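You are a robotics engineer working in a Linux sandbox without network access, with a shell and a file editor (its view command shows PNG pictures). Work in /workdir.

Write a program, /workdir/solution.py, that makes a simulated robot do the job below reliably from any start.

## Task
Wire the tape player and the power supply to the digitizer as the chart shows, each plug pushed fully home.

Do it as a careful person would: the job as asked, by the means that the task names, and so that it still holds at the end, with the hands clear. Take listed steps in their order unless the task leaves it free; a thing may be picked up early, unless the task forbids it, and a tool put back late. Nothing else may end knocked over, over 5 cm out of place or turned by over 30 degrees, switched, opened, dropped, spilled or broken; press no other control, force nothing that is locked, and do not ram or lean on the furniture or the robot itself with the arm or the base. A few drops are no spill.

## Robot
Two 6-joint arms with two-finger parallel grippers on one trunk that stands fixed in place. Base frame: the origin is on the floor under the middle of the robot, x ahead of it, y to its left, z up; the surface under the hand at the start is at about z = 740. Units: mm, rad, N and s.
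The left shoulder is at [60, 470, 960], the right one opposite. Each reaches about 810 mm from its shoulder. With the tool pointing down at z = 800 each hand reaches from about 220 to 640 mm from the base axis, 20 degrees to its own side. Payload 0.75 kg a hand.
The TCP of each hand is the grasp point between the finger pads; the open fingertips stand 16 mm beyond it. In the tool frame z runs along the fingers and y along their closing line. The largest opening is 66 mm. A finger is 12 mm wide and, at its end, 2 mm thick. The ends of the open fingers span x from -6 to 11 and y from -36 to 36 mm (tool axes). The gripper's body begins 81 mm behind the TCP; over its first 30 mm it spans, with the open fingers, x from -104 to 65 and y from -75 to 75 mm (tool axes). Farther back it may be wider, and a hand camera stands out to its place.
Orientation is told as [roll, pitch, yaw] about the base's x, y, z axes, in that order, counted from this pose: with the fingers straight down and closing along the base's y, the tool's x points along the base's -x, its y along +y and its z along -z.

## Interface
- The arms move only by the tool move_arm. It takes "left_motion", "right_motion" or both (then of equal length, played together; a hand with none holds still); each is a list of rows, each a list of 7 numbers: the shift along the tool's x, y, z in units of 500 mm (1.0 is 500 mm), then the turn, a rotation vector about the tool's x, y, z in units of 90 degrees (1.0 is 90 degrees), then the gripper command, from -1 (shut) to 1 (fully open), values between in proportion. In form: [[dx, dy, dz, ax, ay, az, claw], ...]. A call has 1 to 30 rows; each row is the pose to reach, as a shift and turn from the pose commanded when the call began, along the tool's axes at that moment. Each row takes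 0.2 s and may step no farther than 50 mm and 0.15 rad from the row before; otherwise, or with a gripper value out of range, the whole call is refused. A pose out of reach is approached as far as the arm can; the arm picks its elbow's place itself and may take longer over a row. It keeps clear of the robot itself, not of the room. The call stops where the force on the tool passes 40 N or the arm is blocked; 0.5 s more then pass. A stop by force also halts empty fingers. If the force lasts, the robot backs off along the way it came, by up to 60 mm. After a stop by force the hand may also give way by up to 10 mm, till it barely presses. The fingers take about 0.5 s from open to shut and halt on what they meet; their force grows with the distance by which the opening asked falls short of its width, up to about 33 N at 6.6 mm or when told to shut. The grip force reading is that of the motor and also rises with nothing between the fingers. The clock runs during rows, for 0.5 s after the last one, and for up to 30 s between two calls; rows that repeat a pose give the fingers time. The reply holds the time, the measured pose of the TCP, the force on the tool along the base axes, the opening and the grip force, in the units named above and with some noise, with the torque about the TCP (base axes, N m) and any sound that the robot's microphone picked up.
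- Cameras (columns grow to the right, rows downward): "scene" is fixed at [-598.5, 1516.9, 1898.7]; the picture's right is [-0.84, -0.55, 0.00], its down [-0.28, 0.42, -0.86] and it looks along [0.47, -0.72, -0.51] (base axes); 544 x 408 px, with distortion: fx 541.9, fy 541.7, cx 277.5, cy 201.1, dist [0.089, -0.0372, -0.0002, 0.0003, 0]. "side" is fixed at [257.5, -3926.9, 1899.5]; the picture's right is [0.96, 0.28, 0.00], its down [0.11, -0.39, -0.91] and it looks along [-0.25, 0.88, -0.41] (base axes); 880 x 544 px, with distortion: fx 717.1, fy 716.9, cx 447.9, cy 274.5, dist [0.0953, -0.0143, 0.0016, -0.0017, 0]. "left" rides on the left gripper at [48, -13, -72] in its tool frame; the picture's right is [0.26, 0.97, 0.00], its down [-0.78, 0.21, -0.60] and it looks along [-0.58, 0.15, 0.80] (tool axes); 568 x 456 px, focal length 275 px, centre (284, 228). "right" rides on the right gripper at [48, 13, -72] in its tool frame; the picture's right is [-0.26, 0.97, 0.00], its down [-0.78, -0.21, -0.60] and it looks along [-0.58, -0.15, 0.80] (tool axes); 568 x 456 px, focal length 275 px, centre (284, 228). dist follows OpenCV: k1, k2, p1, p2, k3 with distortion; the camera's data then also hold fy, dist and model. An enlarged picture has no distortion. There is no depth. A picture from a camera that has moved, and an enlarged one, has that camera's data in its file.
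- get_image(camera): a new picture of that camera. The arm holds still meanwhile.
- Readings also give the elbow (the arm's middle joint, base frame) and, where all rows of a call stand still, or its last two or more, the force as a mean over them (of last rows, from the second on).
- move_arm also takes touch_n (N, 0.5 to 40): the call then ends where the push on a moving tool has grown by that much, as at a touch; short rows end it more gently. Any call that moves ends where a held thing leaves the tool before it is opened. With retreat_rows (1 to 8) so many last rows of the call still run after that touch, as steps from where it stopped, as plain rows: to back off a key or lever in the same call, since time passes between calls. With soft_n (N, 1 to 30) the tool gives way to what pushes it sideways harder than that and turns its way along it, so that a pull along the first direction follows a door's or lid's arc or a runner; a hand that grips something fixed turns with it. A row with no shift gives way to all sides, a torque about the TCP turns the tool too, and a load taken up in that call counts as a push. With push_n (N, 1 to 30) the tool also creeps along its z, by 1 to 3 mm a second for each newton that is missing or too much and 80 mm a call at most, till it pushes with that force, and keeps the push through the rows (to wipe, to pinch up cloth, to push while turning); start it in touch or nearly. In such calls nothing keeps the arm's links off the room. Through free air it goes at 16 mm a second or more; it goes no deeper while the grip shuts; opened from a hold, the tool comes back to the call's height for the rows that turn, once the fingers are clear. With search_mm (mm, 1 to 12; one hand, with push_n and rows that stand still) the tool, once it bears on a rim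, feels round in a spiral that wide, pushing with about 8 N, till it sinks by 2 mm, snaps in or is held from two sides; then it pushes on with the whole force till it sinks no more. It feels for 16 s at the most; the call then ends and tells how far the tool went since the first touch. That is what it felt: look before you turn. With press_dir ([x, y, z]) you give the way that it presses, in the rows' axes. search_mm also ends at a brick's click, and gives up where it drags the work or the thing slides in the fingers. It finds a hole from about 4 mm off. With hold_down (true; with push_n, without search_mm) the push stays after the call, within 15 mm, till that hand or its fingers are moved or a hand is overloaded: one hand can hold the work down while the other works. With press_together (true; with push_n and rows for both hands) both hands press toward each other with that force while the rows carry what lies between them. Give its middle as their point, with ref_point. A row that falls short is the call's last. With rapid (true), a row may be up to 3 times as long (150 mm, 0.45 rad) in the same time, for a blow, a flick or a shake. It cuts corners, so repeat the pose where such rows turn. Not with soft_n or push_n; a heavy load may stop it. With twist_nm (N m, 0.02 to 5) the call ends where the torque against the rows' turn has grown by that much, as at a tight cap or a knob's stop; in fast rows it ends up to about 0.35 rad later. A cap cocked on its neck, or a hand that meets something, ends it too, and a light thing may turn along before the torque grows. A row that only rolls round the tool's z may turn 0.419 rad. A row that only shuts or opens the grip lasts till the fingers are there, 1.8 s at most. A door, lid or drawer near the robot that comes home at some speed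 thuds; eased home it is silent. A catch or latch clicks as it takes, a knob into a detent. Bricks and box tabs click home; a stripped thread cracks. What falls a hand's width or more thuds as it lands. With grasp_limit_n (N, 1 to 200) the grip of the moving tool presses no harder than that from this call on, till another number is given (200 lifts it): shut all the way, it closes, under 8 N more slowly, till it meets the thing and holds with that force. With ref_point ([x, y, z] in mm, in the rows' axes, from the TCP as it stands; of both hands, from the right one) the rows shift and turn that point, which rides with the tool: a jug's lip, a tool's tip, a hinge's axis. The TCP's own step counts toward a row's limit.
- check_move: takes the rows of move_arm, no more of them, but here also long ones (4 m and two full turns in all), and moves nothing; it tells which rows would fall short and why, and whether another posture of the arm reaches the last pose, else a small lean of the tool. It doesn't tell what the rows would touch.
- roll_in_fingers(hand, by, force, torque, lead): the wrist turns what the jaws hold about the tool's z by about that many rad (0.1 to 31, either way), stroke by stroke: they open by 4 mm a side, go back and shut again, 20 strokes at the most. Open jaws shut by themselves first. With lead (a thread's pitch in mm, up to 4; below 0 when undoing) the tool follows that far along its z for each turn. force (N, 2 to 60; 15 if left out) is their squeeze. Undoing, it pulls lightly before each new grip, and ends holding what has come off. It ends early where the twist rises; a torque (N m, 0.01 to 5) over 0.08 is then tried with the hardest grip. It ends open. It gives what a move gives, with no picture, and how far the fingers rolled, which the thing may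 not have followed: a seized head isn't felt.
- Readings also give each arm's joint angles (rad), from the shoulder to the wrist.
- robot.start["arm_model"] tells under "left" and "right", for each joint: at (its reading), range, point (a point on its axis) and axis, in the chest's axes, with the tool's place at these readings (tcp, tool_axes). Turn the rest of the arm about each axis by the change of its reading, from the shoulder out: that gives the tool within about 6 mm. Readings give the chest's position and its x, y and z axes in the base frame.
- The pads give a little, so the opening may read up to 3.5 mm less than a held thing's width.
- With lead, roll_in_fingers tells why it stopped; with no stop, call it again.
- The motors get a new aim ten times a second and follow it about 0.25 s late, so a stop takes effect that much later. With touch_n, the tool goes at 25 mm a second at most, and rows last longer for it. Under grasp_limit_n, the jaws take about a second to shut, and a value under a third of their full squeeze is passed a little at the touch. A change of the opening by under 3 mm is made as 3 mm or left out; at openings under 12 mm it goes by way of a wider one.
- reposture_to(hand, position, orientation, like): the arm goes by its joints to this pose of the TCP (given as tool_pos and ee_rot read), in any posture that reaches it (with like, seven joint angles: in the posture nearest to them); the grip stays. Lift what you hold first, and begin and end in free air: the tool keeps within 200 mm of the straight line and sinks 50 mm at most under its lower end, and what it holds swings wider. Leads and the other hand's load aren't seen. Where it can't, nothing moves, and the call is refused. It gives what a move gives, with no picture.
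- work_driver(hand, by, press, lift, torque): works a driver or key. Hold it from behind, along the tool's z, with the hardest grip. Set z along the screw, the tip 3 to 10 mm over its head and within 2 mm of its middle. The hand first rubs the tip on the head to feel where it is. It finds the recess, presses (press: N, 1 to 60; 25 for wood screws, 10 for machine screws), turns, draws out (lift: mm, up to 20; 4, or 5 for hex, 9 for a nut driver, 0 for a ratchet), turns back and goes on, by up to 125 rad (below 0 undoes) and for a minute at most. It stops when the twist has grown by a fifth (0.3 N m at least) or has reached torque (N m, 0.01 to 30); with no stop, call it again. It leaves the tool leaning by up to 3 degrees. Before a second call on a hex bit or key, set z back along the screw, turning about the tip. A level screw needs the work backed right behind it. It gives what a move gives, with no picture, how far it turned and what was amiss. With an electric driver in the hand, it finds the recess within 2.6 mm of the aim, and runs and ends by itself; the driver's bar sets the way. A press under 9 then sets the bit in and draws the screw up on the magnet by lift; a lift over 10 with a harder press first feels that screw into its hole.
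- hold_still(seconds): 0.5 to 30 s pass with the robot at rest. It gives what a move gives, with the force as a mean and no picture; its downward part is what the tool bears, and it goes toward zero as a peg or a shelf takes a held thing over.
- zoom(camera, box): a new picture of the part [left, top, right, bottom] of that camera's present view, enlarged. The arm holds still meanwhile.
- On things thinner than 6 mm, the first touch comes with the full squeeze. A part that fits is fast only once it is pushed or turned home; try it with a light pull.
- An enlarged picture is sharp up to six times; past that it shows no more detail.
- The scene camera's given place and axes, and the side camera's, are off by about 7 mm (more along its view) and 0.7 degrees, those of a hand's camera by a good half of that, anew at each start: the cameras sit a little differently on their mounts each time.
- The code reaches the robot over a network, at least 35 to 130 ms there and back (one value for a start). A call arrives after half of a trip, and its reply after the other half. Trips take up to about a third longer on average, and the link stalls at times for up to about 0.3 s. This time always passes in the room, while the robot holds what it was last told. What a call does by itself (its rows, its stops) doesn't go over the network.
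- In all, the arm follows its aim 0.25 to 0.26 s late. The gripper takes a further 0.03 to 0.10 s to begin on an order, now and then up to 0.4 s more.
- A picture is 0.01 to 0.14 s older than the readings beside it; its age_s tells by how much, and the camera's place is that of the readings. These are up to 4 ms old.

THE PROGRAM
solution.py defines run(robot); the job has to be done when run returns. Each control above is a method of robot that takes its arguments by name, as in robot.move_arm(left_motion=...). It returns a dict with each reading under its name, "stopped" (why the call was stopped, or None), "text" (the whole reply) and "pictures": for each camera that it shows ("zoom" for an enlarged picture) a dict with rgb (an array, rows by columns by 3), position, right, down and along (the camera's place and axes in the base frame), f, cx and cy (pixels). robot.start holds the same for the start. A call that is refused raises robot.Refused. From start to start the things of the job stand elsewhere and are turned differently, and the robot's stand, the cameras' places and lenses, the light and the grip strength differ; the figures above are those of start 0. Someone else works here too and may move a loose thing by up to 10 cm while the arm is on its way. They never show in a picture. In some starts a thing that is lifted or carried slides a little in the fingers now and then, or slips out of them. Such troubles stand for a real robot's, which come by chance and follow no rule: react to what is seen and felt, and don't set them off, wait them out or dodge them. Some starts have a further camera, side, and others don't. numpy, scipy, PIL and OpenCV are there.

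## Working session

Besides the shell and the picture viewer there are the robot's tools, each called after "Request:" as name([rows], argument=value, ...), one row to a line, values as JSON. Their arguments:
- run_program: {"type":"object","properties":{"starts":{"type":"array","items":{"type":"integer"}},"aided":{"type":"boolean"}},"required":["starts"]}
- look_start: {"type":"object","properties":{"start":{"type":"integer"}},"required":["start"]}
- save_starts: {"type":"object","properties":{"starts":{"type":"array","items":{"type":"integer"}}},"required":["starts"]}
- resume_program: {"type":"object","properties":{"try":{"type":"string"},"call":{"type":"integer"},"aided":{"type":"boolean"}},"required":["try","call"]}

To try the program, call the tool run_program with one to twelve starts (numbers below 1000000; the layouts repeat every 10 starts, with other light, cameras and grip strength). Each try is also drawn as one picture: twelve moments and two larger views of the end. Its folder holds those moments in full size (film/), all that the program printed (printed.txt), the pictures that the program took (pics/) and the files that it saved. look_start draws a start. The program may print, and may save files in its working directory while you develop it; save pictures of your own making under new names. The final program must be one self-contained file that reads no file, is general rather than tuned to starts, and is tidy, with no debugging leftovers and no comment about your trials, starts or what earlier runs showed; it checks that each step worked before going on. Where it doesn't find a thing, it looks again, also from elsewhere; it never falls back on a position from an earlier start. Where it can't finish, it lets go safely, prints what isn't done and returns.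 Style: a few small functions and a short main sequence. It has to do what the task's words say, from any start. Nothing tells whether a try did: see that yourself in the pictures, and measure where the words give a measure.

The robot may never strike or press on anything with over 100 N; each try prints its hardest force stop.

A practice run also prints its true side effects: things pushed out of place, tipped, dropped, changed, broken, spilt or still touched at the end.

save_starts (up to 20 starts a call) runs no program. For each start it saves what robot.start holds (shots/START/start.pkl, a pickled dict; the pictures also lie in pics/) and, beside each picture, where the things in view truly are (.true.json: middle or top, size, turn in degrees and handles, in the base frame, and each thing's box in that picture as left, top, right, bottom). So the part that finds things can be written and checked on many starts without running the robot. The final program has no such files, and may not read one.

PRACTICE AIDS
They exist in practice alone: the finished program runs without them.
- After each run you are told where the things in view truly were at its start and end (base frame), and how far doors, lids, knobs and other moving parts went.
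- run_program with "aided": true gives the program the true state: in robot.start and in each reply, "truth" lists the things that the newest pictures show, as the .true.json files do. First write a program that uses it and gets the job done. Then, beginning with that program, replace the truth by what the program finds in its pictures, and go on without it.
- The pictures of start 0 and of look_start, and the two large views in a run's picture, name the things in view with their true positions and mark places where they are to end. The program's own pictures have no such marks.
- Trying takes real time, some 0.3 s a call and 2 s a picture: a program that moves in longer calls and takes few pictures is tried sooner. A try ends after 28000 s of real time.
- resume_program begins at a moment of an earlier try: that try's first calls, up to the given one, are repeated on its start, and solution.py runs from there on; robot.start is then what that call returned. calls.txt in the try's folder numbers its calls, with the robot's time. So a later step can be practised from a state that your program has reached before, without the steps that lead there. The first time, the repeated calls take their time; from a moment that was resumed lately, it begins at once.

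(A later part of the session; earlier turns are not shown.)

Request:
run_program(starts=[200,201,202,203,204,205,206,207,208,209], aided=true)

```text
start 200: the program ran to its end; ended at 937 s after 667 calls; force stops 0; side effects: none; picture: runs/046_start200/film.png
truly, at the start (base frame, mm): yellow lead middle [413.0, 141.0, 743.0]; yellow plug middle [440.0, 354.0, 746.0], turned -7.0 degrees; yellow plug middle [384.0, -71.0, 746.0], turned 172.0 degrees; white lead middle [366.0, 146.0, 743.0]; white plug middle [393.0, 388.0, 746.0], turned -7.0 degrees; white plug middle [328.0, -94.0, 747.0], turned 173.0 degrees; red lead middle [339.0, 120.0, 743.0]; red plug middle [309.0, 402.0, 746.0], turned 11.0 degrees; red plug middle [369.0, -163.0, 746.0], turned 12.0 degrees; black lead middle [435.0, -137.0, 743.0]; black plug middle [423.0, 55.0, 746.0], turned -179.0 degrees; black plug middle [447.0, -328.0, 746.0], turned 174.0 degrees; tape player middle [619.0, 282.0, 785.0], turned -83.0 degrees; digitizer middle [559.0, -66.0, 777.0], turned -88.0 degrees; power supply middle [576.0, -305.0, 777.0], turned -106.0 degrees
truly, at the end (base frame, mm): yellow lead middle [379.0, 67.0, 765.0]; yellow plug middle [497.0, 146.0, 785.0], turned -83.0 degrees; yellow plug middle [481.0, 6.0, 785.0], turned -90.0 degrees; white lead middle [371.0, 82.0, 759.0]; white plug middle [492.0, 191.0, 785.0], turned -83.0 degrees; white plug middle [482.0, -39.0, 785.0], turned -91.0 degrees; red lead middle [358.0, 66.0, 758.0]; red plug middle [486.0, 236.0, 785.0], turned 89.0 degrees; red plug middle [484.0, -84.0, 785.0], turned 95.0 degrees; black lead middle [392.0, -204.0, 763.0]; black plug middle [483.0, -149.0, 785.0], turned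 82.0 degrees; black plug middle [495.0, -283.0, 785.0], turned -109.0 degrees
All plugs are home.

start 201: the program ran to its end; ended at 1028 s after 719 calls; force stops 0; side effects: none; picture: runs/046_start201/film.png
truly, at the start (base frame, mm): yellow lead middle [436.0, 22.0, 743.0]; yellow plug middle [456.0, 222.0, 746.0], turned 14.0 degrees; yellow plug middle [362.0, -175.0, 746.0], turned 163.0 degrees; white lead middle [403.0, 86.0, 743.0]; white plug middle [366.0, 324.0, 746.0], turned -174.0 degrees; white plug middle [436.0, -151.0, 746.0], turned -3.0 degrees; red lead middle [322.0, -81.0, 743.0]; red plug middle [381.0, 197.0, 747.0], turned -152.0 degrees; red plug middle [264.0, -359.0, 746.0], turned -8.0 degrees; black lead middle [352.0, -91.0, 743.0]; black plug middle [434.0, 68.0, 747.0], turned -57.0 degrees; black plug middle [331.0, -278.0, 746.0], turned 174.0 degrees; digitizer middle [563.0, -118.0, 777.0], turned -94.0 degrees; power supply middle [515.0, -343.0, 777.0], turned -118.0 degrees
truly, at the end (base frame, mm): yellow lead middle [382.0, 35.0, 764.0]; yellow plug middle [475.0, 101.0, 785.0], turned -87.0 degrees; yellow plug middle [499.0, -38.0, 785.0], turned 90.0 degrees; white lead middle [371.0, 47.0, 761.0]; white plug middle [475.0, 146.0, 785.0], turned 87.0 degrees; white plug middle [496.0, -83.0, 785.0], turned 87.0 degrees; red lead middle [358.0, 26.0, 759.0]; red plug middle [476.0, 191.0, 785.0], turned 77.0 degrees; red plug middle [493.0, -128.0, 785.0], turned 94.0 degrees; black lead middle [372.0, -216.0, 764.0]; black plug middle [487.0, -192.0, 785.0], turned -93.0 degrees; black plug middle [443.0, -307.0, 785.0], turned -117.0 degrees; power supply middle [518.0,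 -345.0, 777.0], turned -117.0 degrees
All plugs are home.

start 202: the program ran to its end; ended at 1389 s after 1113 calls; force stops 1, the hardest at 40 N; side effects: none; picture: runs/046_start202/film.png
truly, at the start (base frame, mm): yellow lead middle [388.0, -55.0, 743.0]; yellow plug middle [534.0, 101.0, 746.0], turned -49.0 degrees; yellow plug middle [245.0, -215.0, 746.0], turned 137.0 degrees; white lead middle [418.0, 74.0, 743.0]; white plug middle [621.0, 209.0, 747.0], turned -63.0 degrees; white plug middle [215.0, -60.0, 746.0], turned 124.0 degrees; red lead middle [486.0, 96.0, 743.0]; red plug middle [667.0, 316.0, 746.0], turned -36.0 degrees; red plug middle [306.0, -123.0, 746.0], turned -33.0 degrees; black lead middle [370.0, -141.0, 743.0]; black plug middle [534.0, -58.0, 746.0], turned -79.0 degrees; black plug middle [241.0, -280.0, 746.0], turned 143.0 degrees; digitizer middle [478.0, -202.0, 777.0], turned -130.0 degrees; power supply middle [351.0, -370.0, 777.0], turned -132.0 degrees; wiring chart middle [544.0, -487.0, 882.0], turned -135.0 degrees
truly, at the end (base frame, mm): yellow lead middle [634.0, -165.0, 770.0]; yellow plug middle [631.0, -252.0, 785.0], turned 173.0 degrees; yellow plug middle [577.0, -198.0, 752.0], turned 163.0 degrees; white lead middle [554.0, -15.0, 756.0]; white plug middle [606.0, 201.0, 747.0], turned -41.0 degrees; white plug middle [587.0, -246.0, 785.0], turned 173.0 degrees; red lead middle [568.0, 38.0, 752.0]; red plug middle [651.0, 304.0, 747.0], turned -34.0 degrees; red plug middle [542.0, -241.0, 785.0], turned 172.0 degrees; black lead middle [490.0, -75.0, 759.0]; black plug middle [478.0, -231.0, 785.0], turned -179.0 degrees; black plug middle [551.0, -87.0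, 748.0], turned 52.0 degrees; power supply middle [348.0, -378.0, 777.0], turned -141.0 degrees; wiring chart middle [542.0, -555.0, 882.0], turned -151.0 degrees; digitizer middle [547.0, -324.0, 777.0], turned 173.0 degrees
Not done: too many steps went wrong. Empty or not seen to be home: red on the tape player, white on the tape player, yellow on the tape player, black on the power supply, yellow on the digitizer.

start 203: the program ran to its end; ended at 869 s after 642 calls; force stops 0; side effects: none; picture: runs/046_start203/film.png
truly, at the start (base frame, mm): yellow lead middle [551.0, 146.0, 746.0]; yellow plug middle [716.0, 274.0, 746.0], turned -48.0 degrees; yellow plug middle [353.0, 88.0, 748.0], turned 105.0 degrees; white lead middle [413.0, 109.0, 743.0]; white plug middle [624.0, 232.0, 747.0], turned -71.0 degrees; white plug middle [205.0, -19.0, 746.0], turned 123.0 degrees; red lead middle [469.0, 135.0, 744.0]; red plug middle [688.0, 313.0, 746.0], turned 131.0 degrees; red plug middle [274.0, -64.0, 746.0], turned -31.0 degrees; black lead middle [361.0, 22.0, 744.0]; black plug middle [452.0, 189.0, 746.0], turned 143.0 degrees; black plug middle [281.0, -151.0, 746.0], turned -27.0 degrees; power supply middle [326.0, -291.0, 777.0], turned -143.0 degrees; digitizer middle [496.0, -163.0, 777.0], turned -130.0 degrees; wiring chart middle [531.0, -434.0, 882.0], turned -140.0 degrees
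truly, at the end (base frame, mm): yellow lead middle [478.0, 62.0, 765.0]; yellow plug middle [611.0, 11.0, 785.0], turned -127.0 degrees; yellow plug middle [483.0, -53.0, 785.0], turned -131.0 degrees; white lead middle [459.0, 59.0, 762.0]; white plug middle [637.0, 47.0, 785.0], turned -126.0 degrees; white plug middle [454.0, -87.0, 785.0], turned -133.0 degrees; red lead middle [446.0, 57.0, 756.0]; red plug middle [664.0, 83.0, 785.0], turned -128.0 degrees; red plug middle [425.0, -122.0, 785.0], turned 50.0 degrees; black lead middle [311.0, -111.0, 769.0]; black plug middle [381.0, -169.0, 785.0], turned 26.0 degrees; black plug middle [277.0, -225.0, 785.0], turned -163.0 degrees; power supply middle [327.0, -292.0, 777.0], turned -143.0 degrees; wiring chart middle [531.0, -434.0, 882.0], turned -140.0 degrees
All plugs are home.

start 204: the program ran to its end; ended at 1383 s after 925 calls; force stops 0; side effects: none; picture: runs/046_start204/film.png
truly, at the start (base frame, mm): yellow lead middle [523.0, 97.0, 743.0]; yellow plug middle [660.0, 259.0, 746.0], turned -37.0 degrees; yellow plug middle [356.0, -36.0, 746.0], turned 122.0 degrees; white lead middle [384.0, 144.0, 743.0]; white plug middle [549.0, 323.0, 746.0], turned -42.0 degrees; white plug middle [218.0, -35.0, 746.0], turned 137.0 degrees; red lead middle [469.0, 89.0, 743.0]; red plug middle [633.0, 320.0, 746.0], turned -31.0 degrees; red plug middle [292.0, -133.0, 746.0], turned -34.0 degrees; black lead middle [412.0, -81.0, 743.0]; black plug middle [577.0, 16.0, 746.0], turned 117.0 degrees; black plug middle [245.0, -176.0, 746.0], turned 103.0 degrees; digitizer middle [459.0, -216.0, 777.0], turned -131.0 degrees; power supply middle [286.0, -384.0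, 777.0], turned -149.0 degrees; wiring chart middle [508.0, -461.0, 882.0], turned -141.0 degrees
truly, at the end (base frame, mm): yellow lead middle [444.0, -2.0, 763.0]; yellow plug middle [571.0, -33.0, 785.0], turned -134.0 degrees; yellow plug middle [479.0, -122.0, 785.0], turned -134.0 degrees; white lead middle [441.0, 6.0, 761.0]; white plug middle [602.0, -1.0, 785.0], turned -134.0 degrees; white plug middle [449.0, -155.0, 785.0], turned -133.0 degrees; red lead middle [428.0, 8.0, 759.0]; red plug middle [633.0, 32.0, 785.0], turned -135.0 degrees; red plug middle [419.0, -188.0, 785.0], turned -135.0 degrees; black lead middle [266.0, -204.0, 770.0]; black plug middle [373.0, -234.0, 785.0], turned 47.0 degrees; black plug middle [244.0, -312.0, 785.0], turned 30.0 degrees; power supply middle [287.0, -384.0, 777.0], turned -150.0 degrees; wiring chart middle [508.0, -461.0, 882.0], turned -141.0 degrees; digitizer middle [490.0, -233.0, 777.0], turned -132.0 degrees
All plugs are home.

start 205: the program ran to its end; ended at 940 s after 682 calls; force stops 0; side effects: none; picture: runs/046_start205/film.png
truly, at the start (base frame, mm): yellow lead middle [547.0, 111.0, 743.0]; yellow plug middle [720.0, 237.0, 746.0], turned -50.0 degrees; yellow plug middle [363.0, 1.0, 746.0], turned 117.0 degrees; white lead middle [470.0, 170.0, 743.0]; white plug middle [638.0, 347.0, 746.0], turned -30.0 degrees; white plug middle [302.0, -7.0, 746.0], turned 134.0 degrees; red lead middle [446.0, 97.0, 743.0]; red plug middle [649.0, 295.0, 746.0], turned -42.0 degrees; red plug middle [242.0, -101.0, 746.0], turned -42.0 degrees; black lead middle [431.0, -19.0, 743.0]; black plug middle [595.0, 81.0, 746.0], turned -56.0 degrees; black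 plug middle [270.0, -123.0, 746.0], turned 127.0 degrees; digitizer middle [502.0, -199.0, 777.0], turned -138.0 degrees; power supply middle [382.0, -387.0, 777.0], turned -151.0 degrees; tape player middle [741.0, 35.0, 785.0], turned -135.0 degrees
truly, at the end (base frame, mm): yellow lead middle [450.0, 51.0, 764.0]; yellow plug middle [559.0, 47.0, 785.0], turned 45.0 degrees; yellow plug middle [504.0, -88.0, 785.0], turned 46.0 degrees; white lead middle [444.0, 56.0, 762.0]; white plug middle [591.0, 79.0, 785.0], turned -133.0 degrees; white plug middle [470.0, -118.0, 785.0], turned -140.0 degrees; red lead middle [445.0, 66.0, 758.0]; red plug middle [623.0, 111.0, 785.0], turned -140.0 degrees; red plug middle [437.0, -148.0, 785.0], turned 44.0 degrees; black lead middle [299.0, -181.0, 765.0]; black plug middle [387.0, -189.0, 785.0], turned -131.0 degrees; black plug middle [342.0, -313.0, 785.0], turned -151.0 degrees; power supply middle [382.0, -387.0, 777.0], turned -151.0 degrees
All plugs are home.

start 206: the program ran to its end; ended at 870 s after 663 calls; force stops 0; side effects: none; picture: runs/046_start206/film.png
truly, at the start (base frame, mm): yellow lead middle [419.0, 92.0, 744.0]; yellow plug middle [415.0, 302.0, 746.0], turned 11.0 degrees; yellow plug middle [419.0, -120.0, 746.0], turned -175.0 degrees; white lead middle [367.0, 211.0, 744.0]; white plug middle [434.0, 445.0, 746.0], turned 167.0 degrees; white plug middle [314.0, -27.0, 746.0], turned -13.0 degrees; red lead middle [423.0, 122.0, 743.0]; red plug middle [350.0, 396.0, 746.0], turned -173.0 degrees; red plug middle [486.0, -153.0, 746.0], turned 0.0 degrees; black lead middle [439.0, -47.0, 743.0]; black plug middle [460.0, 144.0, 746.0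], turned 179.0 degrees; black plug middle [433.0, -237.0, 746.0], turned -172.0 degrees; tape player middle [624.0, 257.0, 785.0], turned -88.0 degrees; digitizer middle [605.0, -77.0, 777.0], turned -82.0 degrees; power supply middle [554.0, -306.0, 777.0], turned -115.0 degrees
truly, at the end (base frame, mm): yellow lead middle [405.0, 47.0, 763.0]; yellow plug middle [491.0, 132.0, 785.0], turned -84.0 degrees; white lead middle [398.0, 53.0, 764.0]; white plug middle [490.0, 177.0, 785.0], turned 92.0 degrees; red lead middle [393.0, 64.0, 758.0]; red plug middle [487.0, 222.0, 785.0], turned -106.0 degrees; red plug middle [542.0, -98.0, 785.0], turned -88.0 degrees; black lead middle [433.0, -166.0, 766.0]; black plug middle [544.0, -162.0, 785.0], turned 91.0 degrees; black plug middle [477.0, -271.0, 785.0], turned -114.0 degrees; power supply middle [554.0, -306.0, 777.0], turned -114.0 degrees
All plugs are home.

start 207: the program ran to its end; ended at 857 s after 656 calls; force stops 0; side effects: none; picture: runs/046_start207/film.png
truly, at the start (base frame, mm): yellow lead middle [478.0, 220.0, 743.0]; yellow plug middle [459.0, 433.0, 746.0], turned 5.0 degrees; yellow plug middle [495.0, 7.0, 746.0], turned -176.0 degrees; white lead middle [307.0, -21.0, 743.0]; white plug middle [316.0, 223.0, 746.0], turned -2.0 degrees; white plug middle [296.0, -265.0, 746.0], turned 177.0 degrees; red lead middle [423.0, 87.0, 743.0]; red plug middle [429.0, 369.0, 746.0], turned 176.0 degrees; red plug middle [475.0, -185.0, 746.0], turned 25.0 degrees; black lead middle [399.0, -123.0, 743.0]; black plug middle [427.0, 67.0, 746.0], turned 172.0 degrees; black plug middle [371.0, -312.0, 746.0], turned -1.0 degrees; digitizer middle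 [600.0, -69.0, 777.0], turned -88.0 degrees; power supply middle [583.0, -289.0, 777.0], turned -91.0 degrees
truly, at the end (base frame, mm): yellow lead middle [409.0, 70.0, 763.0]; yellow plug middle [516.0, 147.0, 785.0], turned -90.0 degrees; yellow plug middle [519.0, 3.0, 785.0], turned 93.0 degrees; white lead middle [403.0, 79.0, 762.0]; white plug middle [519.0, 192.0, 785.0], turned 80.0 degrees; white plug middle [521.0, -42.0, 785.0], turned -93.0 degrees; red lead middle [402.0, 71.0, 758.0]; red plug middle [521.0, 237.0, 785.0], turned 94.0 degrees; red plug middle [522.0, -87.0, 785.0], turned 109.0 degrees; black lead middle [419.0, -199.0, 763.0]; black plug middle [521.0, -152.0, 785.0], turned 87.0 degrees; black plug middle [498.0, -289.0, 785.0], turned -97.0 degrees
All plugs are home.

start 208: the program ran to its end; ended at 1904 s after 1487 calls; force stops 0; side effects: none; picture: runs/046_start208/film.png
truly, at the start (base frame, mm): yellow lead middle [447.0, -150.0, 743.0]; yellow plug middle [570.0, 25.0, 746.0], turned -35.0 degrees; yellow plug middle [323.0, -325.0, 746.0], turned 144.0 degrees; white lead middle [449.0, 35.0, 744.0]; white plug middle [588.0, 235.0, 746.0], turned -36.0 degrees; white plug middle [300.0, -156.0, 746.0], turned 136.0 degrees; red lead middle [409.0, -26.0, 743.0]; red plug middle [588.0, 179.0, 746.0], turned 157.0 degrees; red plug middle [205.0, -219.0, 746.0], turned -40.0 degrees; black lead middle [384.0, -175.0, 743.0]; black plug middle [508.0, -29.0, 746.0], turned 137.0 degrees; black plug middle [260.0, -321.0, 746.0], turned 129.0 degrees; digitizer middle [492.0, -325.0, 777.0], turned -141.0 degrees; power supply middle [349.0, -464.0, 777.0], turned -134.0 degrees
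truly, at the end (base frame, mm): yellow lead middle [536.0, -198.0, 769.0]; yellow plug middle [590.0, -96.0, 785.0], turned 41.0 degrees; yellow plug middle [622.0, -321.0, 785.0], turned -179.0 degrees; white lead middle [536.0, -117.0, 763.0]; white plug middle [624.0, -67.0, 785.0], turned -137.0 degrees; white plug middle [578.0, -321.0, 785.0], turned 180.0 degrees; red lead middle [531.0, -82.0, 766.0]; red plug middle [658.0, -37.0, 785.0], turned -138.0 degrees; red plug middle [533.0, -321.0, 785.0], turned -180.0 degrees; black lead middle [388.0, -296.0, 778.0]; black plug middle [470.0, -318.0, 785.0], turned 174.0 degrees; black plug middle [291.0, -405.0, 785.0], turned -140.0 degrees; power supply middle [348.0, -467.0, 777.0], turned -137.0 degrees; digitizer middle [548.0, -403.0, 777.0], turned 180.0 degrees; wiring chart middle [571.0, -632.0, 882.0], turned -144.0 degrees
cut short

start 209: the program ran to its end; ended at 903 s after 626 calls; force stops 0; side effects: none; picture: runs/046_start209/film.png
truly, at the start (base frame, mm): yellow lead middle [418.0, 174.0, 743.0]; yellow plug middle [445.0, 386.0, 746.0], turned -5.0 degrees; yellow plug middle [389.0, -37.0, 746.0], turned 172.0 degrees; white lead middle [408.0, 19.0, 744.0]; white plug middle [361.0, 249.0, 746.0], turned 33.0 degrees; white plug middle [384.0, -222.0, 746.0], turned 175.0 degrees; red lead middle [320.0, 38.0, 743.0]; red plug middle [346.0, 321.0, 746.0], turned -2.0 degrees; red plug middle [293.0, -245.0, 746.0], turned -1.0 degrees; black lead middle [424.0, -126.0, 743.0]; black plug middle [459.0, 63.0, 746.0], turned 166.0 degrees; black plug middle [388.0, -314.0, 746.0], turned 161.0 degrees; power supply middle [544.0, -271.0, 777.0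], turned -89.0 degrees; digitizer middle [595.0, -70.0, 777.0], turned -90.0 degrees
truly, at the end (base frame, mm): yellow lead middle [396.0, 77.0, 760.0]; yellow plug middle [494.0, 145.0, 785.0], turned -89.0 degrees; yellow plug middle [513.0, 5.0, 785.0], turned -93.0 degrees; white lead middle [417.0, 30.0, 763.0]; white plug middle [494.0, 190.0, 785.0], turned 124.0 degrees; white plug middle [513.0, -40.0, 785.0], turned -90.0 degrees; red lead middle [396.0, 50.0, 764.0]; red plug middle [494.0, 235.0, 785.0], turned -52.0 degrees; red plug middle [513.0, -85.0, 785.0], turned -148.0 degrees; black lead middle [411.0, -167.0, 766.0]; black plug middle [511.0, -150.0, 785.0], turned 87.0 degrees; black plug middle [460.0, -272.0, 786.0], turned -74.0 degrees
All plugs are home.
```

```bash
cd /workdir; python3 dev/st2.py 046 | cut -c1-260; python3 dev/seat.py 046
```

```text
200: |91J bdR H +F13s1 |153J ydL H +F14s1 |225J wdR +F14s5 |300PULLr |327J rdR H +F18s1 0.1=-0.6(F16s-0) |417J bsR +F14s1 |476J ytL +F11s-0 1.2=0.1(F16s-0) |535J wtL +F12s0 0.6=0.8(F16s-0) |592J rtL +F16s0 1.6=0.5(F16s1)
     gaps db 0.08>0.11 dr -0.0>0.07 dw 0.69>0.38 dy 0.33>0.38 pb 0.09>0.05 tr 0.63 tw 0.61>0.63 ty 0.39>0.46 | All plugs are home.
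201: |101J bdR H +F11s3 -0.3=-0.4(F16s6) |169J ydR !lie |171J wdR +F13s1 1.4=0.3(F16s4) |245J rdR H +F11s0 |311PULLy |338J ydR -F10s6 |399A ydL H +F12s1 1.1=0.8(F14s0) |453J bsR +F12s1 0.8=0.4(F14s4) |511J ytL +F14s0 0.8=0.4(F16s0) |576J rtL +F12s-0 0.9=0.5(F1
     gaps db 0.33>0.25 dr 0.47>0.45 dw 0.59>-0.2 dy 4.92>4.57>0.52>0.49 pb 0.22>-0.1 tr 0.52>0.56 tw 0.46 ty 0.43>0.6 | All plugs are home.
202: |92PULLb |127J bdR H +F14s0 |192J ydR -F8s2 j20 j24 j27 |245A ydR -F12s6 -F13s8 -F12s8 |355A ydR lay !the yellow plug did not go |379J ydR -F13s7 -F13s6 -F10s7 |511A ydR -F8s6 -F14s9 -F11s6 |606A ydR lay !the yellow plug did not go |633J ydR -F15s9 -F12s8
     gaps db -0.3 dr -0.2 dw 0.19 dy 6.68>6.53>4.35>4.57>4.71>4.37>4.41>4.35 | ayer, white on the tape player, yellow on the tape player, black on the power supply, yellow on the digitizer.
203: |91J bdL H +F6s1 1.4=0.6(F14s0) |182J ydL H +F16s0 1.9=0.5(F14s-0) |258J wdL H +F18s1 |322J rdL H +F17s1 |398J bsR +F13s2 |449J wtL +F14s0 1.9=0.6(F16s0) |508J ytL -F10s0 j20* 0.9=-0.1(F12s0) |566J rtL -F12s0 j20* 1.6=1.3(F16s1)
     gaps db -0.3>-0.8 dr -0.4>-0.2 dw 0.38>0.15 dy 0.37>0.24 pb -0.2>-0.3 tr 0.34 tw 0.42>0.44 ty 0.56>0.54 | All plugs are home.
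204: |118J bdR !lie |122J bdR H +F12s1 -3.1=-5.5(F16s0) lay !the black plug did not go i |198J bdR H -F21s3 j20 +F13s1 0.0=-0.1(F16s7) |325J ydL lay !the left arm can't reach |375J ydR -F9s7 |420A ydL H +F11s0 0.3=0.2(F16s-0) |477J wdR +F11s13 |556J rdR !lie |
     gaps db -0.1>0.92 dr -0.1>-0.1 dw 0.23>0.26 dy 5.4>5.83>0.16>0.1 pb -0.0>-0.4 tr 0.24 tw 0.51>0.18 ty 0.5>0.49 | All plugs are home.
205: |85PULLb |118J bdL H -F12s1 j20* 1.1=-0.4(F14s-0) |191J ydL H -F17s1 j20 j24* 0.5=0.4(F14s0) |278J wdL H +F15s1 1.3=1.2(F14s-0) |351J rdL H -F16s0 j20* 1.6=0.8(F14s-0) |430J bsR +F15s0 |480J wtL -F15s0 j20* 1.9=0.8(F14s0) |540J ytL +F16s0 0.9=1.0(F16s-0) 
     gaps db -0.5>-0.1 dr 0.22>0.06 dw -0.0>0.1 dy 0.3>0.22 pb -0.2>-0.2 tr 0.17 tw 0.37>0.47 ty 0.43>0.68 | All plugs are home.
206: |84J bdR H +F12s2 |145J ydR -F12s6 |211A ydL H +F13s-0 |262J wdR +F11s6 1.1=0.9(F16s7) |338J rdR H +F12s1 |398J bsR +F10s0 |446J ytL +F15s0 |508J wtL !lie |523J wtL +F14s1 0.9=0.7(F16s0) |590J rtL +F16s0
     gaps db -0.0>0.47 dr -0.2>-0.2 dw 0.2>0.2 dy 4.73>4.85>0.11>0.04 pb -0.3>-0.2 tr 0.28 tw 0.34>0.35 ty 0.16>0.34 | All plugs are home.
207: |97J bdR H +F13s1 |167J ydL H +F15s1 |239J wdR +F12s1 1.0=0.4(F12s2) |326J rdR H +F9s0 -0.5=-0.6(F16s0) |403J bsR +F14s-0 |450J ytL +F15s0 0.6=0.1(F16s0) |521J wtL +F14s0 1.0=0.3(F16s0) |577J rtL +F13s0 1.4=0.7(F16s-1)
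     gaps db 0.49>0.56 dr -0.0>0.05 dw 0.2>0.24 dy 0.57>0.45 pb -0.1>-0.1 tr 0.35 tw 0.69>0.6 ty 0.57>0.47 | All plugs are home.
208: |111J bdR +F13s1 |165J ydR -F13s8 -F9s7 -F11s9 |275A ydR -F10s10 -F12s7 -F13s8 |372A ydR -F7s6 -F15s8 -F10s6 |459A ydR lay !the yellow plug did not go |484J ydR -F13s6 -F10s6 -F10s8 |663A ydR -F13s8 -F15s8 -F11s6 |794A ydR +F14s2 0.5=0.7(F12s7) |841J wdR 
     gaps db -0.3 dr -0.6 dw 0.45 dy 4.74>4.4>5.2>5.22>4.66>4.62>4.94>4.66>4.86>4.88>0.57 pb -0.1 tr 0.16>0.39 tw 5.08>5.01>0.8>0.76 ty 0.3 | cut short
209: |73J bdR H +F13s1 |137J ydL H +F13s0 |212J wdR H +F12s-0 1.3=0.3(F16s-0) |277J rdR H +F14s0 |349J bsR +F11s-0 |397J ytL +F14s0 |457J wtL !the fingers shut to 0.0 mm |471J rtL +F11s-0 |524PULLw |547J wtL +F15s2
     gaps db 0.02>-0.0 dr 0.34>0.44 dw 0.32>0.09 dy 0.35>0.33 pb -0.8>-0.2 tr 0.85>0.81 tw 0.9 ty 0.4>0.39 | All plugs are home.
200 tr  0.6/ 0.5 tw  0.1/ 0.6 ty  0.7/ 0.4 dy -0.6/ 0.4 dw -0.0/ 0.3 dr -0.5/-0.2 db  0.5/-0.3 pb -0.4/-0.3
201 tr  0.5/ 0.8 tw  0.7/ 0.7 ty -0.1/ 0.9 dy  0.4/ 1.0 dw  0.2/ 0.1 dr  0.1/ 0.8 db -0.7/ 0.1 pb -0.3/-0.4
202 tr   --/  -- tw   --/  -- ty   --/  -- dy -0.3/ 4.3 dw  0.3/ 0.3 dr -0.2/-0.5 db -0.5/-0.7 pb   --/  --
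203 tr -0.5/ 0.0 tw -0.6/ 0.9 ty -1.5/ 1.3 dy -0.6/ 0.2 dw -0.2/ 0.2 dr -0.5/-0.6 db  0.7/-0.9 pb -0.8/-0.6
204 tr  0.0/ 0.7 tw -0.6/ 0.7 ty -0.5/ 1.1 dy  0.4/-0.3 dw  0.7/ 0.3 dr  0.9/-0.6 db  1.9/ 0.6 pb -0.5/-0.7
205 tr  0.2/ 0.6 tw  0.2/ 0.8 ty  0.2/ 1.4 dy -0.2/-0.0 dw  0.3/-0.1 dr  0.1/-0.2 db  0.7/-0.4 pb -0.2/-0.6
206 tr  1.1/ 0.2 tw -0.3/ 0.2 ty  0.3/ 0.1 dy -0.3/ 0.1 dw -0.3/ 0.7 dr -0.4/-0.6 db  0.8/ 0.2 pb  0.2/-0.5
207 tr -0.4/ 0.3 tw -0.8/ 0.7 ty -0.1/ 0.2 dy  0.4/ 0.8 dw  0.0/ 0.5 dr  0.6/-0.1 db  1.5/ 0.2 pb  0.7/-0.5
208 tr -0.2/ 0.6 tw -0.6/ 0.6 ty -0.1/ 0.2 dy  0.0/ 0.4 dw  0.0/ 0.4 dr -0.0/-0.7 db  0.6/-0.7 pb -0.1/-0.4
209 tr  0.5/ 0.6 tw -0.3/ 1.0 ty -1.1/ 0.3 dy  0.0/ 0.7 dw  0.0/ 0.1 dr  0.0/ 0.2 db -0.3/-0.4 pb -0.4/-0.5
```

```bash
cd /workdir; cat src/i_act.py
```

```text
# ---------------------------------------------------------------- handling the plugs

PAD = np.array([3.5, 0, 10])


def grasp(cell, arm, q, opening):
    """Bring the fingers down to a posture and shut them; gives the width that they hold.

    The fingers of a rolled hand are half shut on the way, or the lower one would stand on the table.
    """
    target = arm.tool_at(q)
    upward = unit(np.cross(np.cross(target[:3, 1], UP), target[:3, 1]))
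    arm.opening = opening
    cell.travel(cell.use(arm), cell.above(arm, q, target[2, 3] - cell.table + 50))
    arm.glide(pose(15 * upward) @ target)
    if arm.settle(pose(15 * upward) @ target, PAD, np.array([1.5, 1.5, 3]), 2) > 6:
        raise Trouble("something is in the fingers' way")
    too_low = cell.table - limbs(arm, q, opening)[0][:, 2].min()
    if too_low > 1:
        arm.settle(pose((too_low + 1) * upward) @ target, PAD, 1.5, 3)
        arm.grip(opening / 2 + 4)
    miss = arm.settle(target, PAD, np.array([1.5, 1.5, .7]), 4)
    note("descended", miss, carry(arm.tool(), PAD) - carry(target, PAD), quiet=miss < 1.5)
    if miss > 6:
        raise Trouble("the fingers did not get down")
    return arm.grip(0)


def let_go(arm):
    """Take the load off the arm, open the fingers and draw them back."""
    with contextlib.suppress(Trouble):
        arm.glide(arm.tool())
    arm.grip(max(arm.opening, RELEASE_OPENING))
    arm.glide(moved(arm.tool(), (0, 0, -35, 0, 0, 0)))
    arm.opening = OPENING


def measure(view, plug, held, play):
    """The frame of the held plug in the tool's, from a view; None if it isn't seen there."""
    clear = view.finger_free([np.sign(view.arm.mount[1, 3])], .2)
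    fit = plug.fit_in(view, view.tool() @ held, play, clear, pivots=(-4, 4, -8, 8, -13, -19, -26))
    note("held", view.width, fit.count, fit.quality, twist(inv(view.tool() @ held) @ fit.pose()) / spread(1, 1), fit=fit, quiet=fit.quality > .6)
    return view.arm.mount @ fit.relative if 9.5 < view.width < 13.3 and fit.quality > .4 else None


def look_in_hand(arm, plug, held):
    view = arm.look_at(carry(arm.tool() @ held, MIDDLE), 2.5)
    held = measure(view, plug, held, spread((2, .7, 1.5), (.5, 4, 1.5)))
    if held is None:
        raise Trouble(f"the {plug.colour} plug is not held well")
    return held


def pick(cell, arm, plug, pitch, goal):
    """Grip a lying plug after a close look at it, and lift it a little. Gives its frame in the tool's."""
    cell.tried_grips.append(plug.middle())
    look_closely(cell, arm, plug.frame)
    fresh = [new for new in cell.loose(plug.colour) if np.linalg.norm(new.middle() - plug.middle()) < 20]
    same = fresh and fresh[0] is not plug and fresh[0].covered <= plug.covered
    way = same and way_to_pick(cell, arm, fresh[0], pitch, goal)
    if not way:
        raise Trouble(f"the {plug.colour} plug does not lie as it did")
    forget(cell, cell.loose(plug.colour))
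    note("pick", way.opening, way.roll / DEG, fresh[0].frame[2, 0], quiet=way.opening < 25 and not way.roll and not fresh[0].frame[2, 0])
    width = grasp(cell, arm, way.q, way.opening)
    if not 9.5 < width < 13.3:
        raise Trouble(f"the fingers shut to {width} mm on the {plug.colour} plug")
    arm.glide(pose(30 * UP - 20 * (arm.tool() @ way.held)[:3, 0] * (1, 1, 0)) @ arm.tool())
    return way.held


def lay_down(cell, arm, colour, held):
    """Lay the held plug down, if possible where an arm can take it straight to its jack."""
    place, q = way_to_lay(cell, arm, colour, held)
    note("laying down", place, heading((arm.tool_at(q) @ held)[:3, 0]) / DEG)
    wonder_about(cell, place, 90)
    cell.travel(arm, cell.above(arm, q, 50))
    arm.glide(arm.tool_at(q))
    let_go(arm)


def best_pull(cell, end, frames):
    pull = cheapest(itertools.islice(ways_to_pull(cell, end, frames), 10))
    if not pull:
        raise Trouble(f"the {end.colour} lead can't be drawn clear")
    return pull[1:]


def drag(arm, shift):
    """Draw what is held over the table, but no farther than it comes along lightly."""
    start = arm.tool()
    for part in np.linspace(0, 1, int(np.linalg.norm(shift) / 15) + 2):
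        target = pose(15 * UP + part * shift) @ start
        arm.glide(target)
        if np.linalg.norm((arm.tool() - target)[:3, 3]) > 7:
            note("drag held back", part)
            break
    arm.glide(raised(arm.tool(), start[2, 3] + 5 - arm.tool()[2, 3]))


def pull_clear(cell, end):
    """Draw a lead's end, which can't be gripped well where it is, into the open."""
    cell.tried_pulls.append(end.middle())
    look_over(cell, end.middle())
    arm, _, _, frame = best_pull(cell, end, cell.cables[end.colour])
    look_closely(cell, arm, frame @ pose(-MIDDLE))
    fresh = [other for other in cell.cables[end.colour] if np.linalg.norm((other - frame)[:3, 3]) < 40]
    arm, grip, shift, frame = best_pull(cell, end, fresh)
    note("PULL", end.colour, end.middle(), arm.side, frame[:3, 3], grip.opening, shift)
    cell.tried_pulls.append(frame[:3, 3])
    width = grasp(cell, arm, grip.q, grip.opening)
    note("pinch", width)
    if width < 1:
        raise Trouble(f"the fingers missed the {end.colour} lead")
    forget(cell, cell.loose(end.colour))
    wonder_about(cell, np.linspace(end.middle(), frame[:3, 3] + shift, 5), 70)
    drag(arm, shift)
    note("pulled", arm.read("grip_width"))
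    let_go(arm)


# ---------------------------------------------------------------- plugging in

AIMS = [(0, 0), (0, 1.2), (0, -1.2), (1.2, 0), (-1.2, 0)]
RIM, ENTERED, DETENT = 1.3, 3., 6.5
TIGHT_GAP, HOME_GAP, SNAP_GAP = .5, 1.1, 3.
MOST_PUSH, MOST_READING, HOLDING_FORCE = 20., 32., 21.
JABS, LAST_PUSHES = (20., 24., 27.), (6., 9., 12., 14., 16.)
MOST_LEAN, LEANING_SLIDE, MOST_SLIDE, MOST_SHOVE = 5., 5.5, 14., 115.


class Insertion:
    """A held plug on its way into a jack. Its depth is that of the pin's tip behind the box's front."""

    def __init__(self, cell, arm, plug, held, box, roll):
        self.cell, self.arm, self.plug, self.held, self.box, self.roll = cell, arm, plug, held, box, roll
        self.jack = self.start = box.jack(plug.colour)
        self.point, self.gap = np.array([plug.pin, 0, 0]), plug.pin
        self.inside, self.heard_before = plug.colour in box.filled, len(arm.heard)

    def snapped(self):
        return "snap" in self.arm.heard[self.heard_before:]

    def is_home(self):
        return self.look() and self.inside and self.gap < HOME_GAP or self.snapped()

    def strained(self):
        return np.linalg.norm(self.arm.read("force")) > MOST_READING

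    def slid(self):
        """How far the jack has gone along with the plug since the push began."""
        return (inv(self.start) @ self.jack)[0, 3]

    def tip(self):
        """The depth, and how far the tip is to the left of the hole and over it."""
        return carry(inv(self.jack) @ self.arm.tool() @ self.held, self.point)

    def tool_for(self, depth, aim=(0, 0)):
        return rolled(self.jack @ pose((depth - self.plug.pin, *aim)), self.roll) @ inv(self.held)

    def look(self):
        """Find the plug and the jack anew in one close view; False if either is unclear.

        With the pin inside, the box is also sought where the plug may have pushed it to.
        """
        arm, plug = self.arm, self.plug
        view = arm.look_at((arm.tool() @ self.held)[:3, 3], 1.9)
        held = measure(view, plug, self.held, spread((.7, .3, .5), (.2, 1, .5)))
        if held is None:
            return False
        view.hide([carry(view.tool() @ held, plug.hull())] + self.box.plug_bodies(but=plug.colour))
        pushed = [level(carry(view.tool() @ held, np.array([gap, 0, 0])), heading(self.jack[:3, 0])) for gap in (8, 4, 0)]
        fits = [self.box.fit_jack(view, plug.colour, guess, spread((2, 1.5, .7), (.2, .2, 1.2)))
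                for guess in [self.jack] + pushed * self.inside]
        fit = max(fits, key=lambda fit: fit.count * fit.quality)
        note("tip", carry(inv(fit.pose()) @ view.tool() @ held, self.point), fit.count, fit.quality, (twist(inv(self.jack) @ fit.pose()) / spread(1, 1))[[0, 1, 2, 5]], fit=fit)
        if fit.quality < .5:
            return False
        before, self.held, self.jack = self.box.frame, held, fit.pose()
        self.box.place_by_jack(plug.colour, self.jack)
        self.box.shoved += self.inside * (inv(before) @ self.box.frame)[0, 3]
        self.gap = plug.pin - depth_in(self.jack, carry(view.tool() @ held, self.point), view.camera())
        self.inside = bool(self.tip()[0] > ENTERED and np.linalg.norm(self.tip()[1:]) < (3.5 if self.inside else 2))
        return True

    def push(self, shift, forces, turn=(0, 0, 0)):
        """Shift and turn the plug along the jack's axes and push it in with these forces, a row each."""
        parts = np.clip(np.arange(len(forces)) / 2 - .5, .001, 1)
        self.arm.send([self.lead(np.multiply(shift, part), (force, 0, 0), np.multiply(turn, part))
                       for part, force in zip(parts, forces)])

    def lead(self, shift, force, turn=(0, 0, 0)):
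        axes = self.jack[:3, :3]
        return self.arm.lead(axes @ shift, axes @ force, carry(self.held, GRIPPED), axes @ turn)

    def has_room(self):
        """Whether the hand can still bring the plug home, which may have pivoted in the fingers."""
        q = self.arm.solve(self.tool_for(self.plug.pin), self.arm.joints())
        return q is not None and self.cell.room(self.arm, q, RELEASE_OPENING) > -1

    def line_up(self, aim):
        """Bring the tip to just before the hole, with the plug along the jack's axis."""
        for attempt in range(7):
            if self.look():
                depth, *offset = self.tip()
                askew = np.linalg.norm((inv(self.jack) @ self.arm.tool() @ self.held)[1:3, 0]) / DEG
                if -5.5 < depth < -1.3 and np.linalg.norm(np.subtract(offset, aim)) < 1.2 and askew < 1 + attempt / 3:
                    return True
                if not self.has_room():
                    break
                self.arm.settle(self.tool_for(-3.3, aim), carry(self.held, self.point * [[1], [-2]]), .7, 4)
        return False

    def feed(self, aim=(0, 0)):
        """Steer the tip off the rim and slide the pin in as far as it goes lightly. True if it is in."""
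        for firmer in range(5):
            depth, *offset = self.tip()
            if self.inside or np.linalg.norm(offset) > 3:
                break
            forward, push = (4 - depth, 2) if depth < -RIM else (1.2, 2 + firmer) if depth < RIM else (2.5, 5 + firmer)
            self.push((forward, *np.subtract(aim, offset) * (not self.inside)), [0, 0, push, push, push])
            if not self.look():
                break
        return self.inside

    def enter(self):
        """Set the pin into the hole; where it stays on the rim, try a little beside."""
        for aim in AIMS:
            if not self.line_up(aim):
                return False
            if self.feed(aim):
                return True
            self.arm.glide(self.tool_for(-6, aim), stride=4)
        return False

    def draw_out(self):
        """Draw a plug that is not home out of the jack. True if it came."""
        for pull in (5, 9, 13):
            self.push((-self.tip()[0] / 2 - 3, 0, 0), [0, -pull, -pull, -pull, 0, 0])
            if self.look() and not self.inside:
                return True
        return False

    def slant(self, pin):
        """The shift and turn of the hand that would set the plug straight behind a pin with this offset.

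        The plug pivots between the pads, so the hand need not turn about their line.
        """
        tool = inv(self.jack) @ self.arm.tool()
        turn = np.cross((tool @ self.held)[:3, 0], (1, 0, 0))
        return pin - carry(tool @ self.held, GRIPPED)[1:], turn - tool[:3, 1] * (turn @ tool[:3, 1])

    def stroke(self):
        """Push in small steps, and harder while the plug is stuck. True if it went home.

        Where the box begins to slide, the hand may lean on the plug a little; if it slides on, the stroke ends.
        """
        start, seen, trace, leaning = self.jack, self.tip(), [], self.box.gives_way(self.plug.colour)
        push, lean, side = 4., 0., np.zeros(2)
        fine = np.clip(1.5 * self.arm.stiffness(start[:3, 0], carry(self.held, GRIPPED)), 1, 2)
        for _ in range(45):
            depth, (aside, turn) = self.tip()[0], self.slant(seen[1:])
            aside[1] = -.3 if lean else aside[1]
            side = np.clip(side + aside - np.clip(aside, -.3, .3), (-3, -4), (3, 1.5))
            self.arm.send([self.lead((.8, *aside), (push, side[0], side[1] - lean), turn)])
            trace.append("\n   F%.1f %s d%.1f e%s" % (push, side - (0, lean), self.tip()[0], self.slant(seen[1:])[0]))
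            trace[-1] += " R%.0f" % (self.arm.read("force") @ -self.jack[:3, 0])
            if self.snapped():
                break
            if abs(self.tip()[0] - seen[0]) > .7:
                if not self.look() or not self.inside:
                    break
                seen, slid = self.tip(), self.slid()
                trace[-1] += " SEEN %s ang %s box %s" % (seen, np.degrees((inv(self.jack) @ self.arm.tool() @ self.held)[1:3, 0]), (twist(inv(start) @ self.jack) / spread(1, 1))[[0, 1, 5]])
                if self.gap < TIGHT_GAP or slid > (LEANING_SLIDE if leaning else MOST_SLIDE):
                    break
                if leaning and slid > 1.3 + lean / 2 and seen[0] > self.plug.pin - DETENT:
                    push, lean = push - 1, min(lean + 2.5, MOST_LEAN)
            elif self.tip()[0] < depth + .4:
                push += (2 if push < 8 else fine) / (1 if np.linalg.norm(aside) < .6 else 3)
            if push > MOST_PUSH or self.strained():
                break
        note("push", push, fine, self.tip()[0], self.snapped() or self.gap < TIGHT_GAP, *trace)
        self.push((1, 0, 0), [push / 2, 3])
        return self.is_home()

    def jab(self, push):
        """A short, firm push, for where the joints' friction takes up most of a steady one. True if it went home."""
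        aside, turn = self.slant(self.tip()[1:])
        note("jab", push, self.tip(), aside, self.gap)
        self.push((2, *aside), [2, 4, 7, 4 + push / 2, push, push, 6, 4, 4], turn)
        return self.is_home()

    def finish(self):
        """The snap comes a little before home, so push on firmly, but only a short way if the box goes along."""
        end = self.tip()[0] + max(self.gap, 0) + (HOME_GAP if self.snapped() else SNAP_GAP)
        before, self.start = self.gap, self.jack
        for push in LAST_PUSHES:
            self.arm.send([self.lead((.8, 0, 0), (push, 0, 0))])
            if self.tip()[0] > end or self.strained():
                break
        self.push((1, 0, 0), [push / 2, 3])
        self.look()
        note("FINISHED", self.gap, self.slid(), before, push)

    def go_home(self, tries):
        """Push till the plug is heard to snap or seen to be home. If the box slid away, the plug is set in anew."""
        self.start = self.jack
        if self.stroke() or any(self.slid() < 4 and self.inside and self.jab(push) for push in JABS):
            if self.gap > TIGHT_GAP or not self.snapped():
                self.finish()
        elif tries > 1 and self.slid() > 4 and self.draw_out() and self.enter():
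            self.go_home(tries - 1)


@contextlib.contextmanager
def steadied(helper, over, down):
    """Press a box onto the table with a hand's shut fingertips."""
    try:
        helper.opening = 0
        helper.follow([over])
        helper.glide(helper.tool_at(down))
        for shift, force in ((HOVER + 2, 2), (1, HOLDING_FORCE)):
            helper.send([helper.lead(-shift * UP * part, -force * UP * part, FINGERTIP) for part in (.01, .4, .8, 1, 1)])
        note("steady", helper.side, carry(helper.tool(), FINGERTIP) - carry(helper.tool_at(down), FINGERTIP) + HOVER * UP, helper.read("force"))
        yield
    finally:
        helper.glide(helper.tool_at(over))
        helper.follow([rest_posture(helper)])
        helper.opening = OPENING


def push_home(cell, insertion, may_swap):
    """Push a plug home whose pin is in the jack, with the other hand holding a light box if it can get there.

    If the box could be held with the hands swapped, one stroke is all that is tried without help.
    """
    arm, box, colour = insertion.arm, insertion.box, insertion.plug.colour
    steady = box.light and way_to_steady(cell, arm, arm.joints(), box, colour)
    swapped = box.light and not steady and may_swap and grips_in_jack(cell, box, colour).get(cell.other(arm))
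    with steadied(cell.other(arm), *steady) if steady else contextlib.nullcontext():
        insertion.go_home(1 if swapped and way_to_steady(cell, cell.other(arm), swapped.q, box, colour) else 3)


def plug_in(cell, insertion, may_swap):
    """Push the held plug home and let go of it, to be checked next. One that stays outside the jack is drawn back."""
    arm, box, colour = insertion.arm, insertion.box, insertion.plug.colour
    try:
        if insertion.look() and insertion.feed() if insertion.inside else insertion.enter():
            push_home(cell, insertion, may_swap)
    finally:
        lodged = insertion.inside and insertion.tip()[0] > RIM
        cell.doubts = [(box, colour)] * bool(lodged) + [jack for jack in cell.doubts if jack != (box, colour)]
        if lodged:
            box.filled.add(colour)
            let_go(arm)
        else:
            box.filled.discard(colour)
            arm.glide(pose(-20 * box.frame[:3, 0]) @ arm.tool(), stride=5)
    if not lodged:
        raise Trouble(f"the {colour} plug did not go into the {box.name}")


@contextlib.contextmanager
def carrying(cell, arm, colour, held):
    """Lay the plug down afterwards if it is still in the hand."""
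    try:
        yield
    finally:
        if not arm.opening:
            wonder_about(cell, arm.tool()[:3, 3], 150)
            if arm.read("grip_width") > 1:
                lay_down(cell, arm, colour, held)


def approach(cell, arm, plug, held, box):
    """Carry the held plug to over its jack and find both anew. Gives the way to insert it."""
    last = None
    for _ in range(5):
        way, jack = way_to_insert(cell, arm, box, plug.colour, held, gap=.5), box.jack(plug.colour)
        if not way:
            raise Trouble(f"the {plug.colour} plug can't go into the {box.name} as it is held")
        if last is not None and np.linalg.norm((jack - last)[:3, 3]) < 15:
            return way
        last, over = jack, arm.solve(pose(-50 * jack[:3, 0]) @ arm.tool_at(way.q), way.q)
        cell.travel(arm, cell.above(arm, way.q if over is None else over, TRAVEL_HEIGHT))
        held = look_in_hand(arm, plug, held)
        if not box.find_in(arm.look_at(jack[:3, 3], 1.2).hide([carry(arm.tool() @ held, plug.hull())])):
            break
    raise Lost(box)


def wire(cell, plug, arm, pitch, goal):
    """Take a plug to its jack or, with no goal, to a place from which it can go there."""
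    note("JOB", plug.colour, plug.middle(), arm.side, pitch / DEG, goal is not None and cell.next_box(plug.colour).name)
    box, held = cell.next_box(plug.colour), pick(cell, arm, plug, pitch, goal)
    with carrying(cell, arm, plug.colour, held):
        if goal is not None:
            way = approach(cell, arm, plug, look_in_hand(arm, plug, held), box)
            note("roll", way.roll / DEG)
            insertion = Insertion(cell, arm, plug, way.held, box, way.roll)
            arm.glide(pose(25 * UP - 12 * box.frame[:3, 0]) @ insertion.tool_for(-12), stride=25)
            arm.glide(insertion.tool_for(-12))
            plug_in(cell, insertion, may_swap=True)


def push_again(cell, box, colour):
    """Grip a plug that stands out of its jack, if possible with an arm that the other can help, and push it home."""
    grips = grips_in_jack(cell, box, colour)
    if not grips:
        raise OutOfReach(f"the {colour} plug in the {box.name} is out of reach")
    unhelped = {arm: box.light and not way_to_steady(cell, arm, way.q, box, colour) for arm, way in grips.items()}
    arm = min(grips, key=lambda arm: (unhelped[arm], grips[arm].cost))
    note("AGAIN", colour, box.name, arm.side)
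    gap, way = gap_at(cell, box, colour, [arm]), grips[arm]
    if gap is None:
        raise Trouble(f"the {colour} plug was not seen in the {box.name}")
    plug = Plug(colour, rolled(box.jack(colour), way.roll) @ pose((-gap, 0, 0)))
    grasp(cell, arm, arm.posture(plug.frame @ inv(way.held), way.q), PICK_OPENING)
    insertion = Insertion(cell, arm, plug, look_in_hand(arm, plug, way.held), box, way.roll)
    with carrying(cell, arm, colour, way.held):
        plug_in(cell, insertion, may_swap=False)


def stands_out(cell, box, colour):
    """Whether a plug in a jack needs another push; one that is gone is to be sought anew.

    A hair's breadth that further pushes don't close is put down to the camera.
    """
    gap, pushes = gap_at(cell, box, colour), cell.tried_seats.count((box, colour))
    if gap is None:
        box.filled.remove(colour)
        wonder_about(cell, box.jack(colour)[:3, 3], 200)
        return False
    if HOME_GAP < gap < SNAP_GAP:
        cell.tried_seats.append((box, colour))
    return gap > HOME_GAP + .35 * pushes
```

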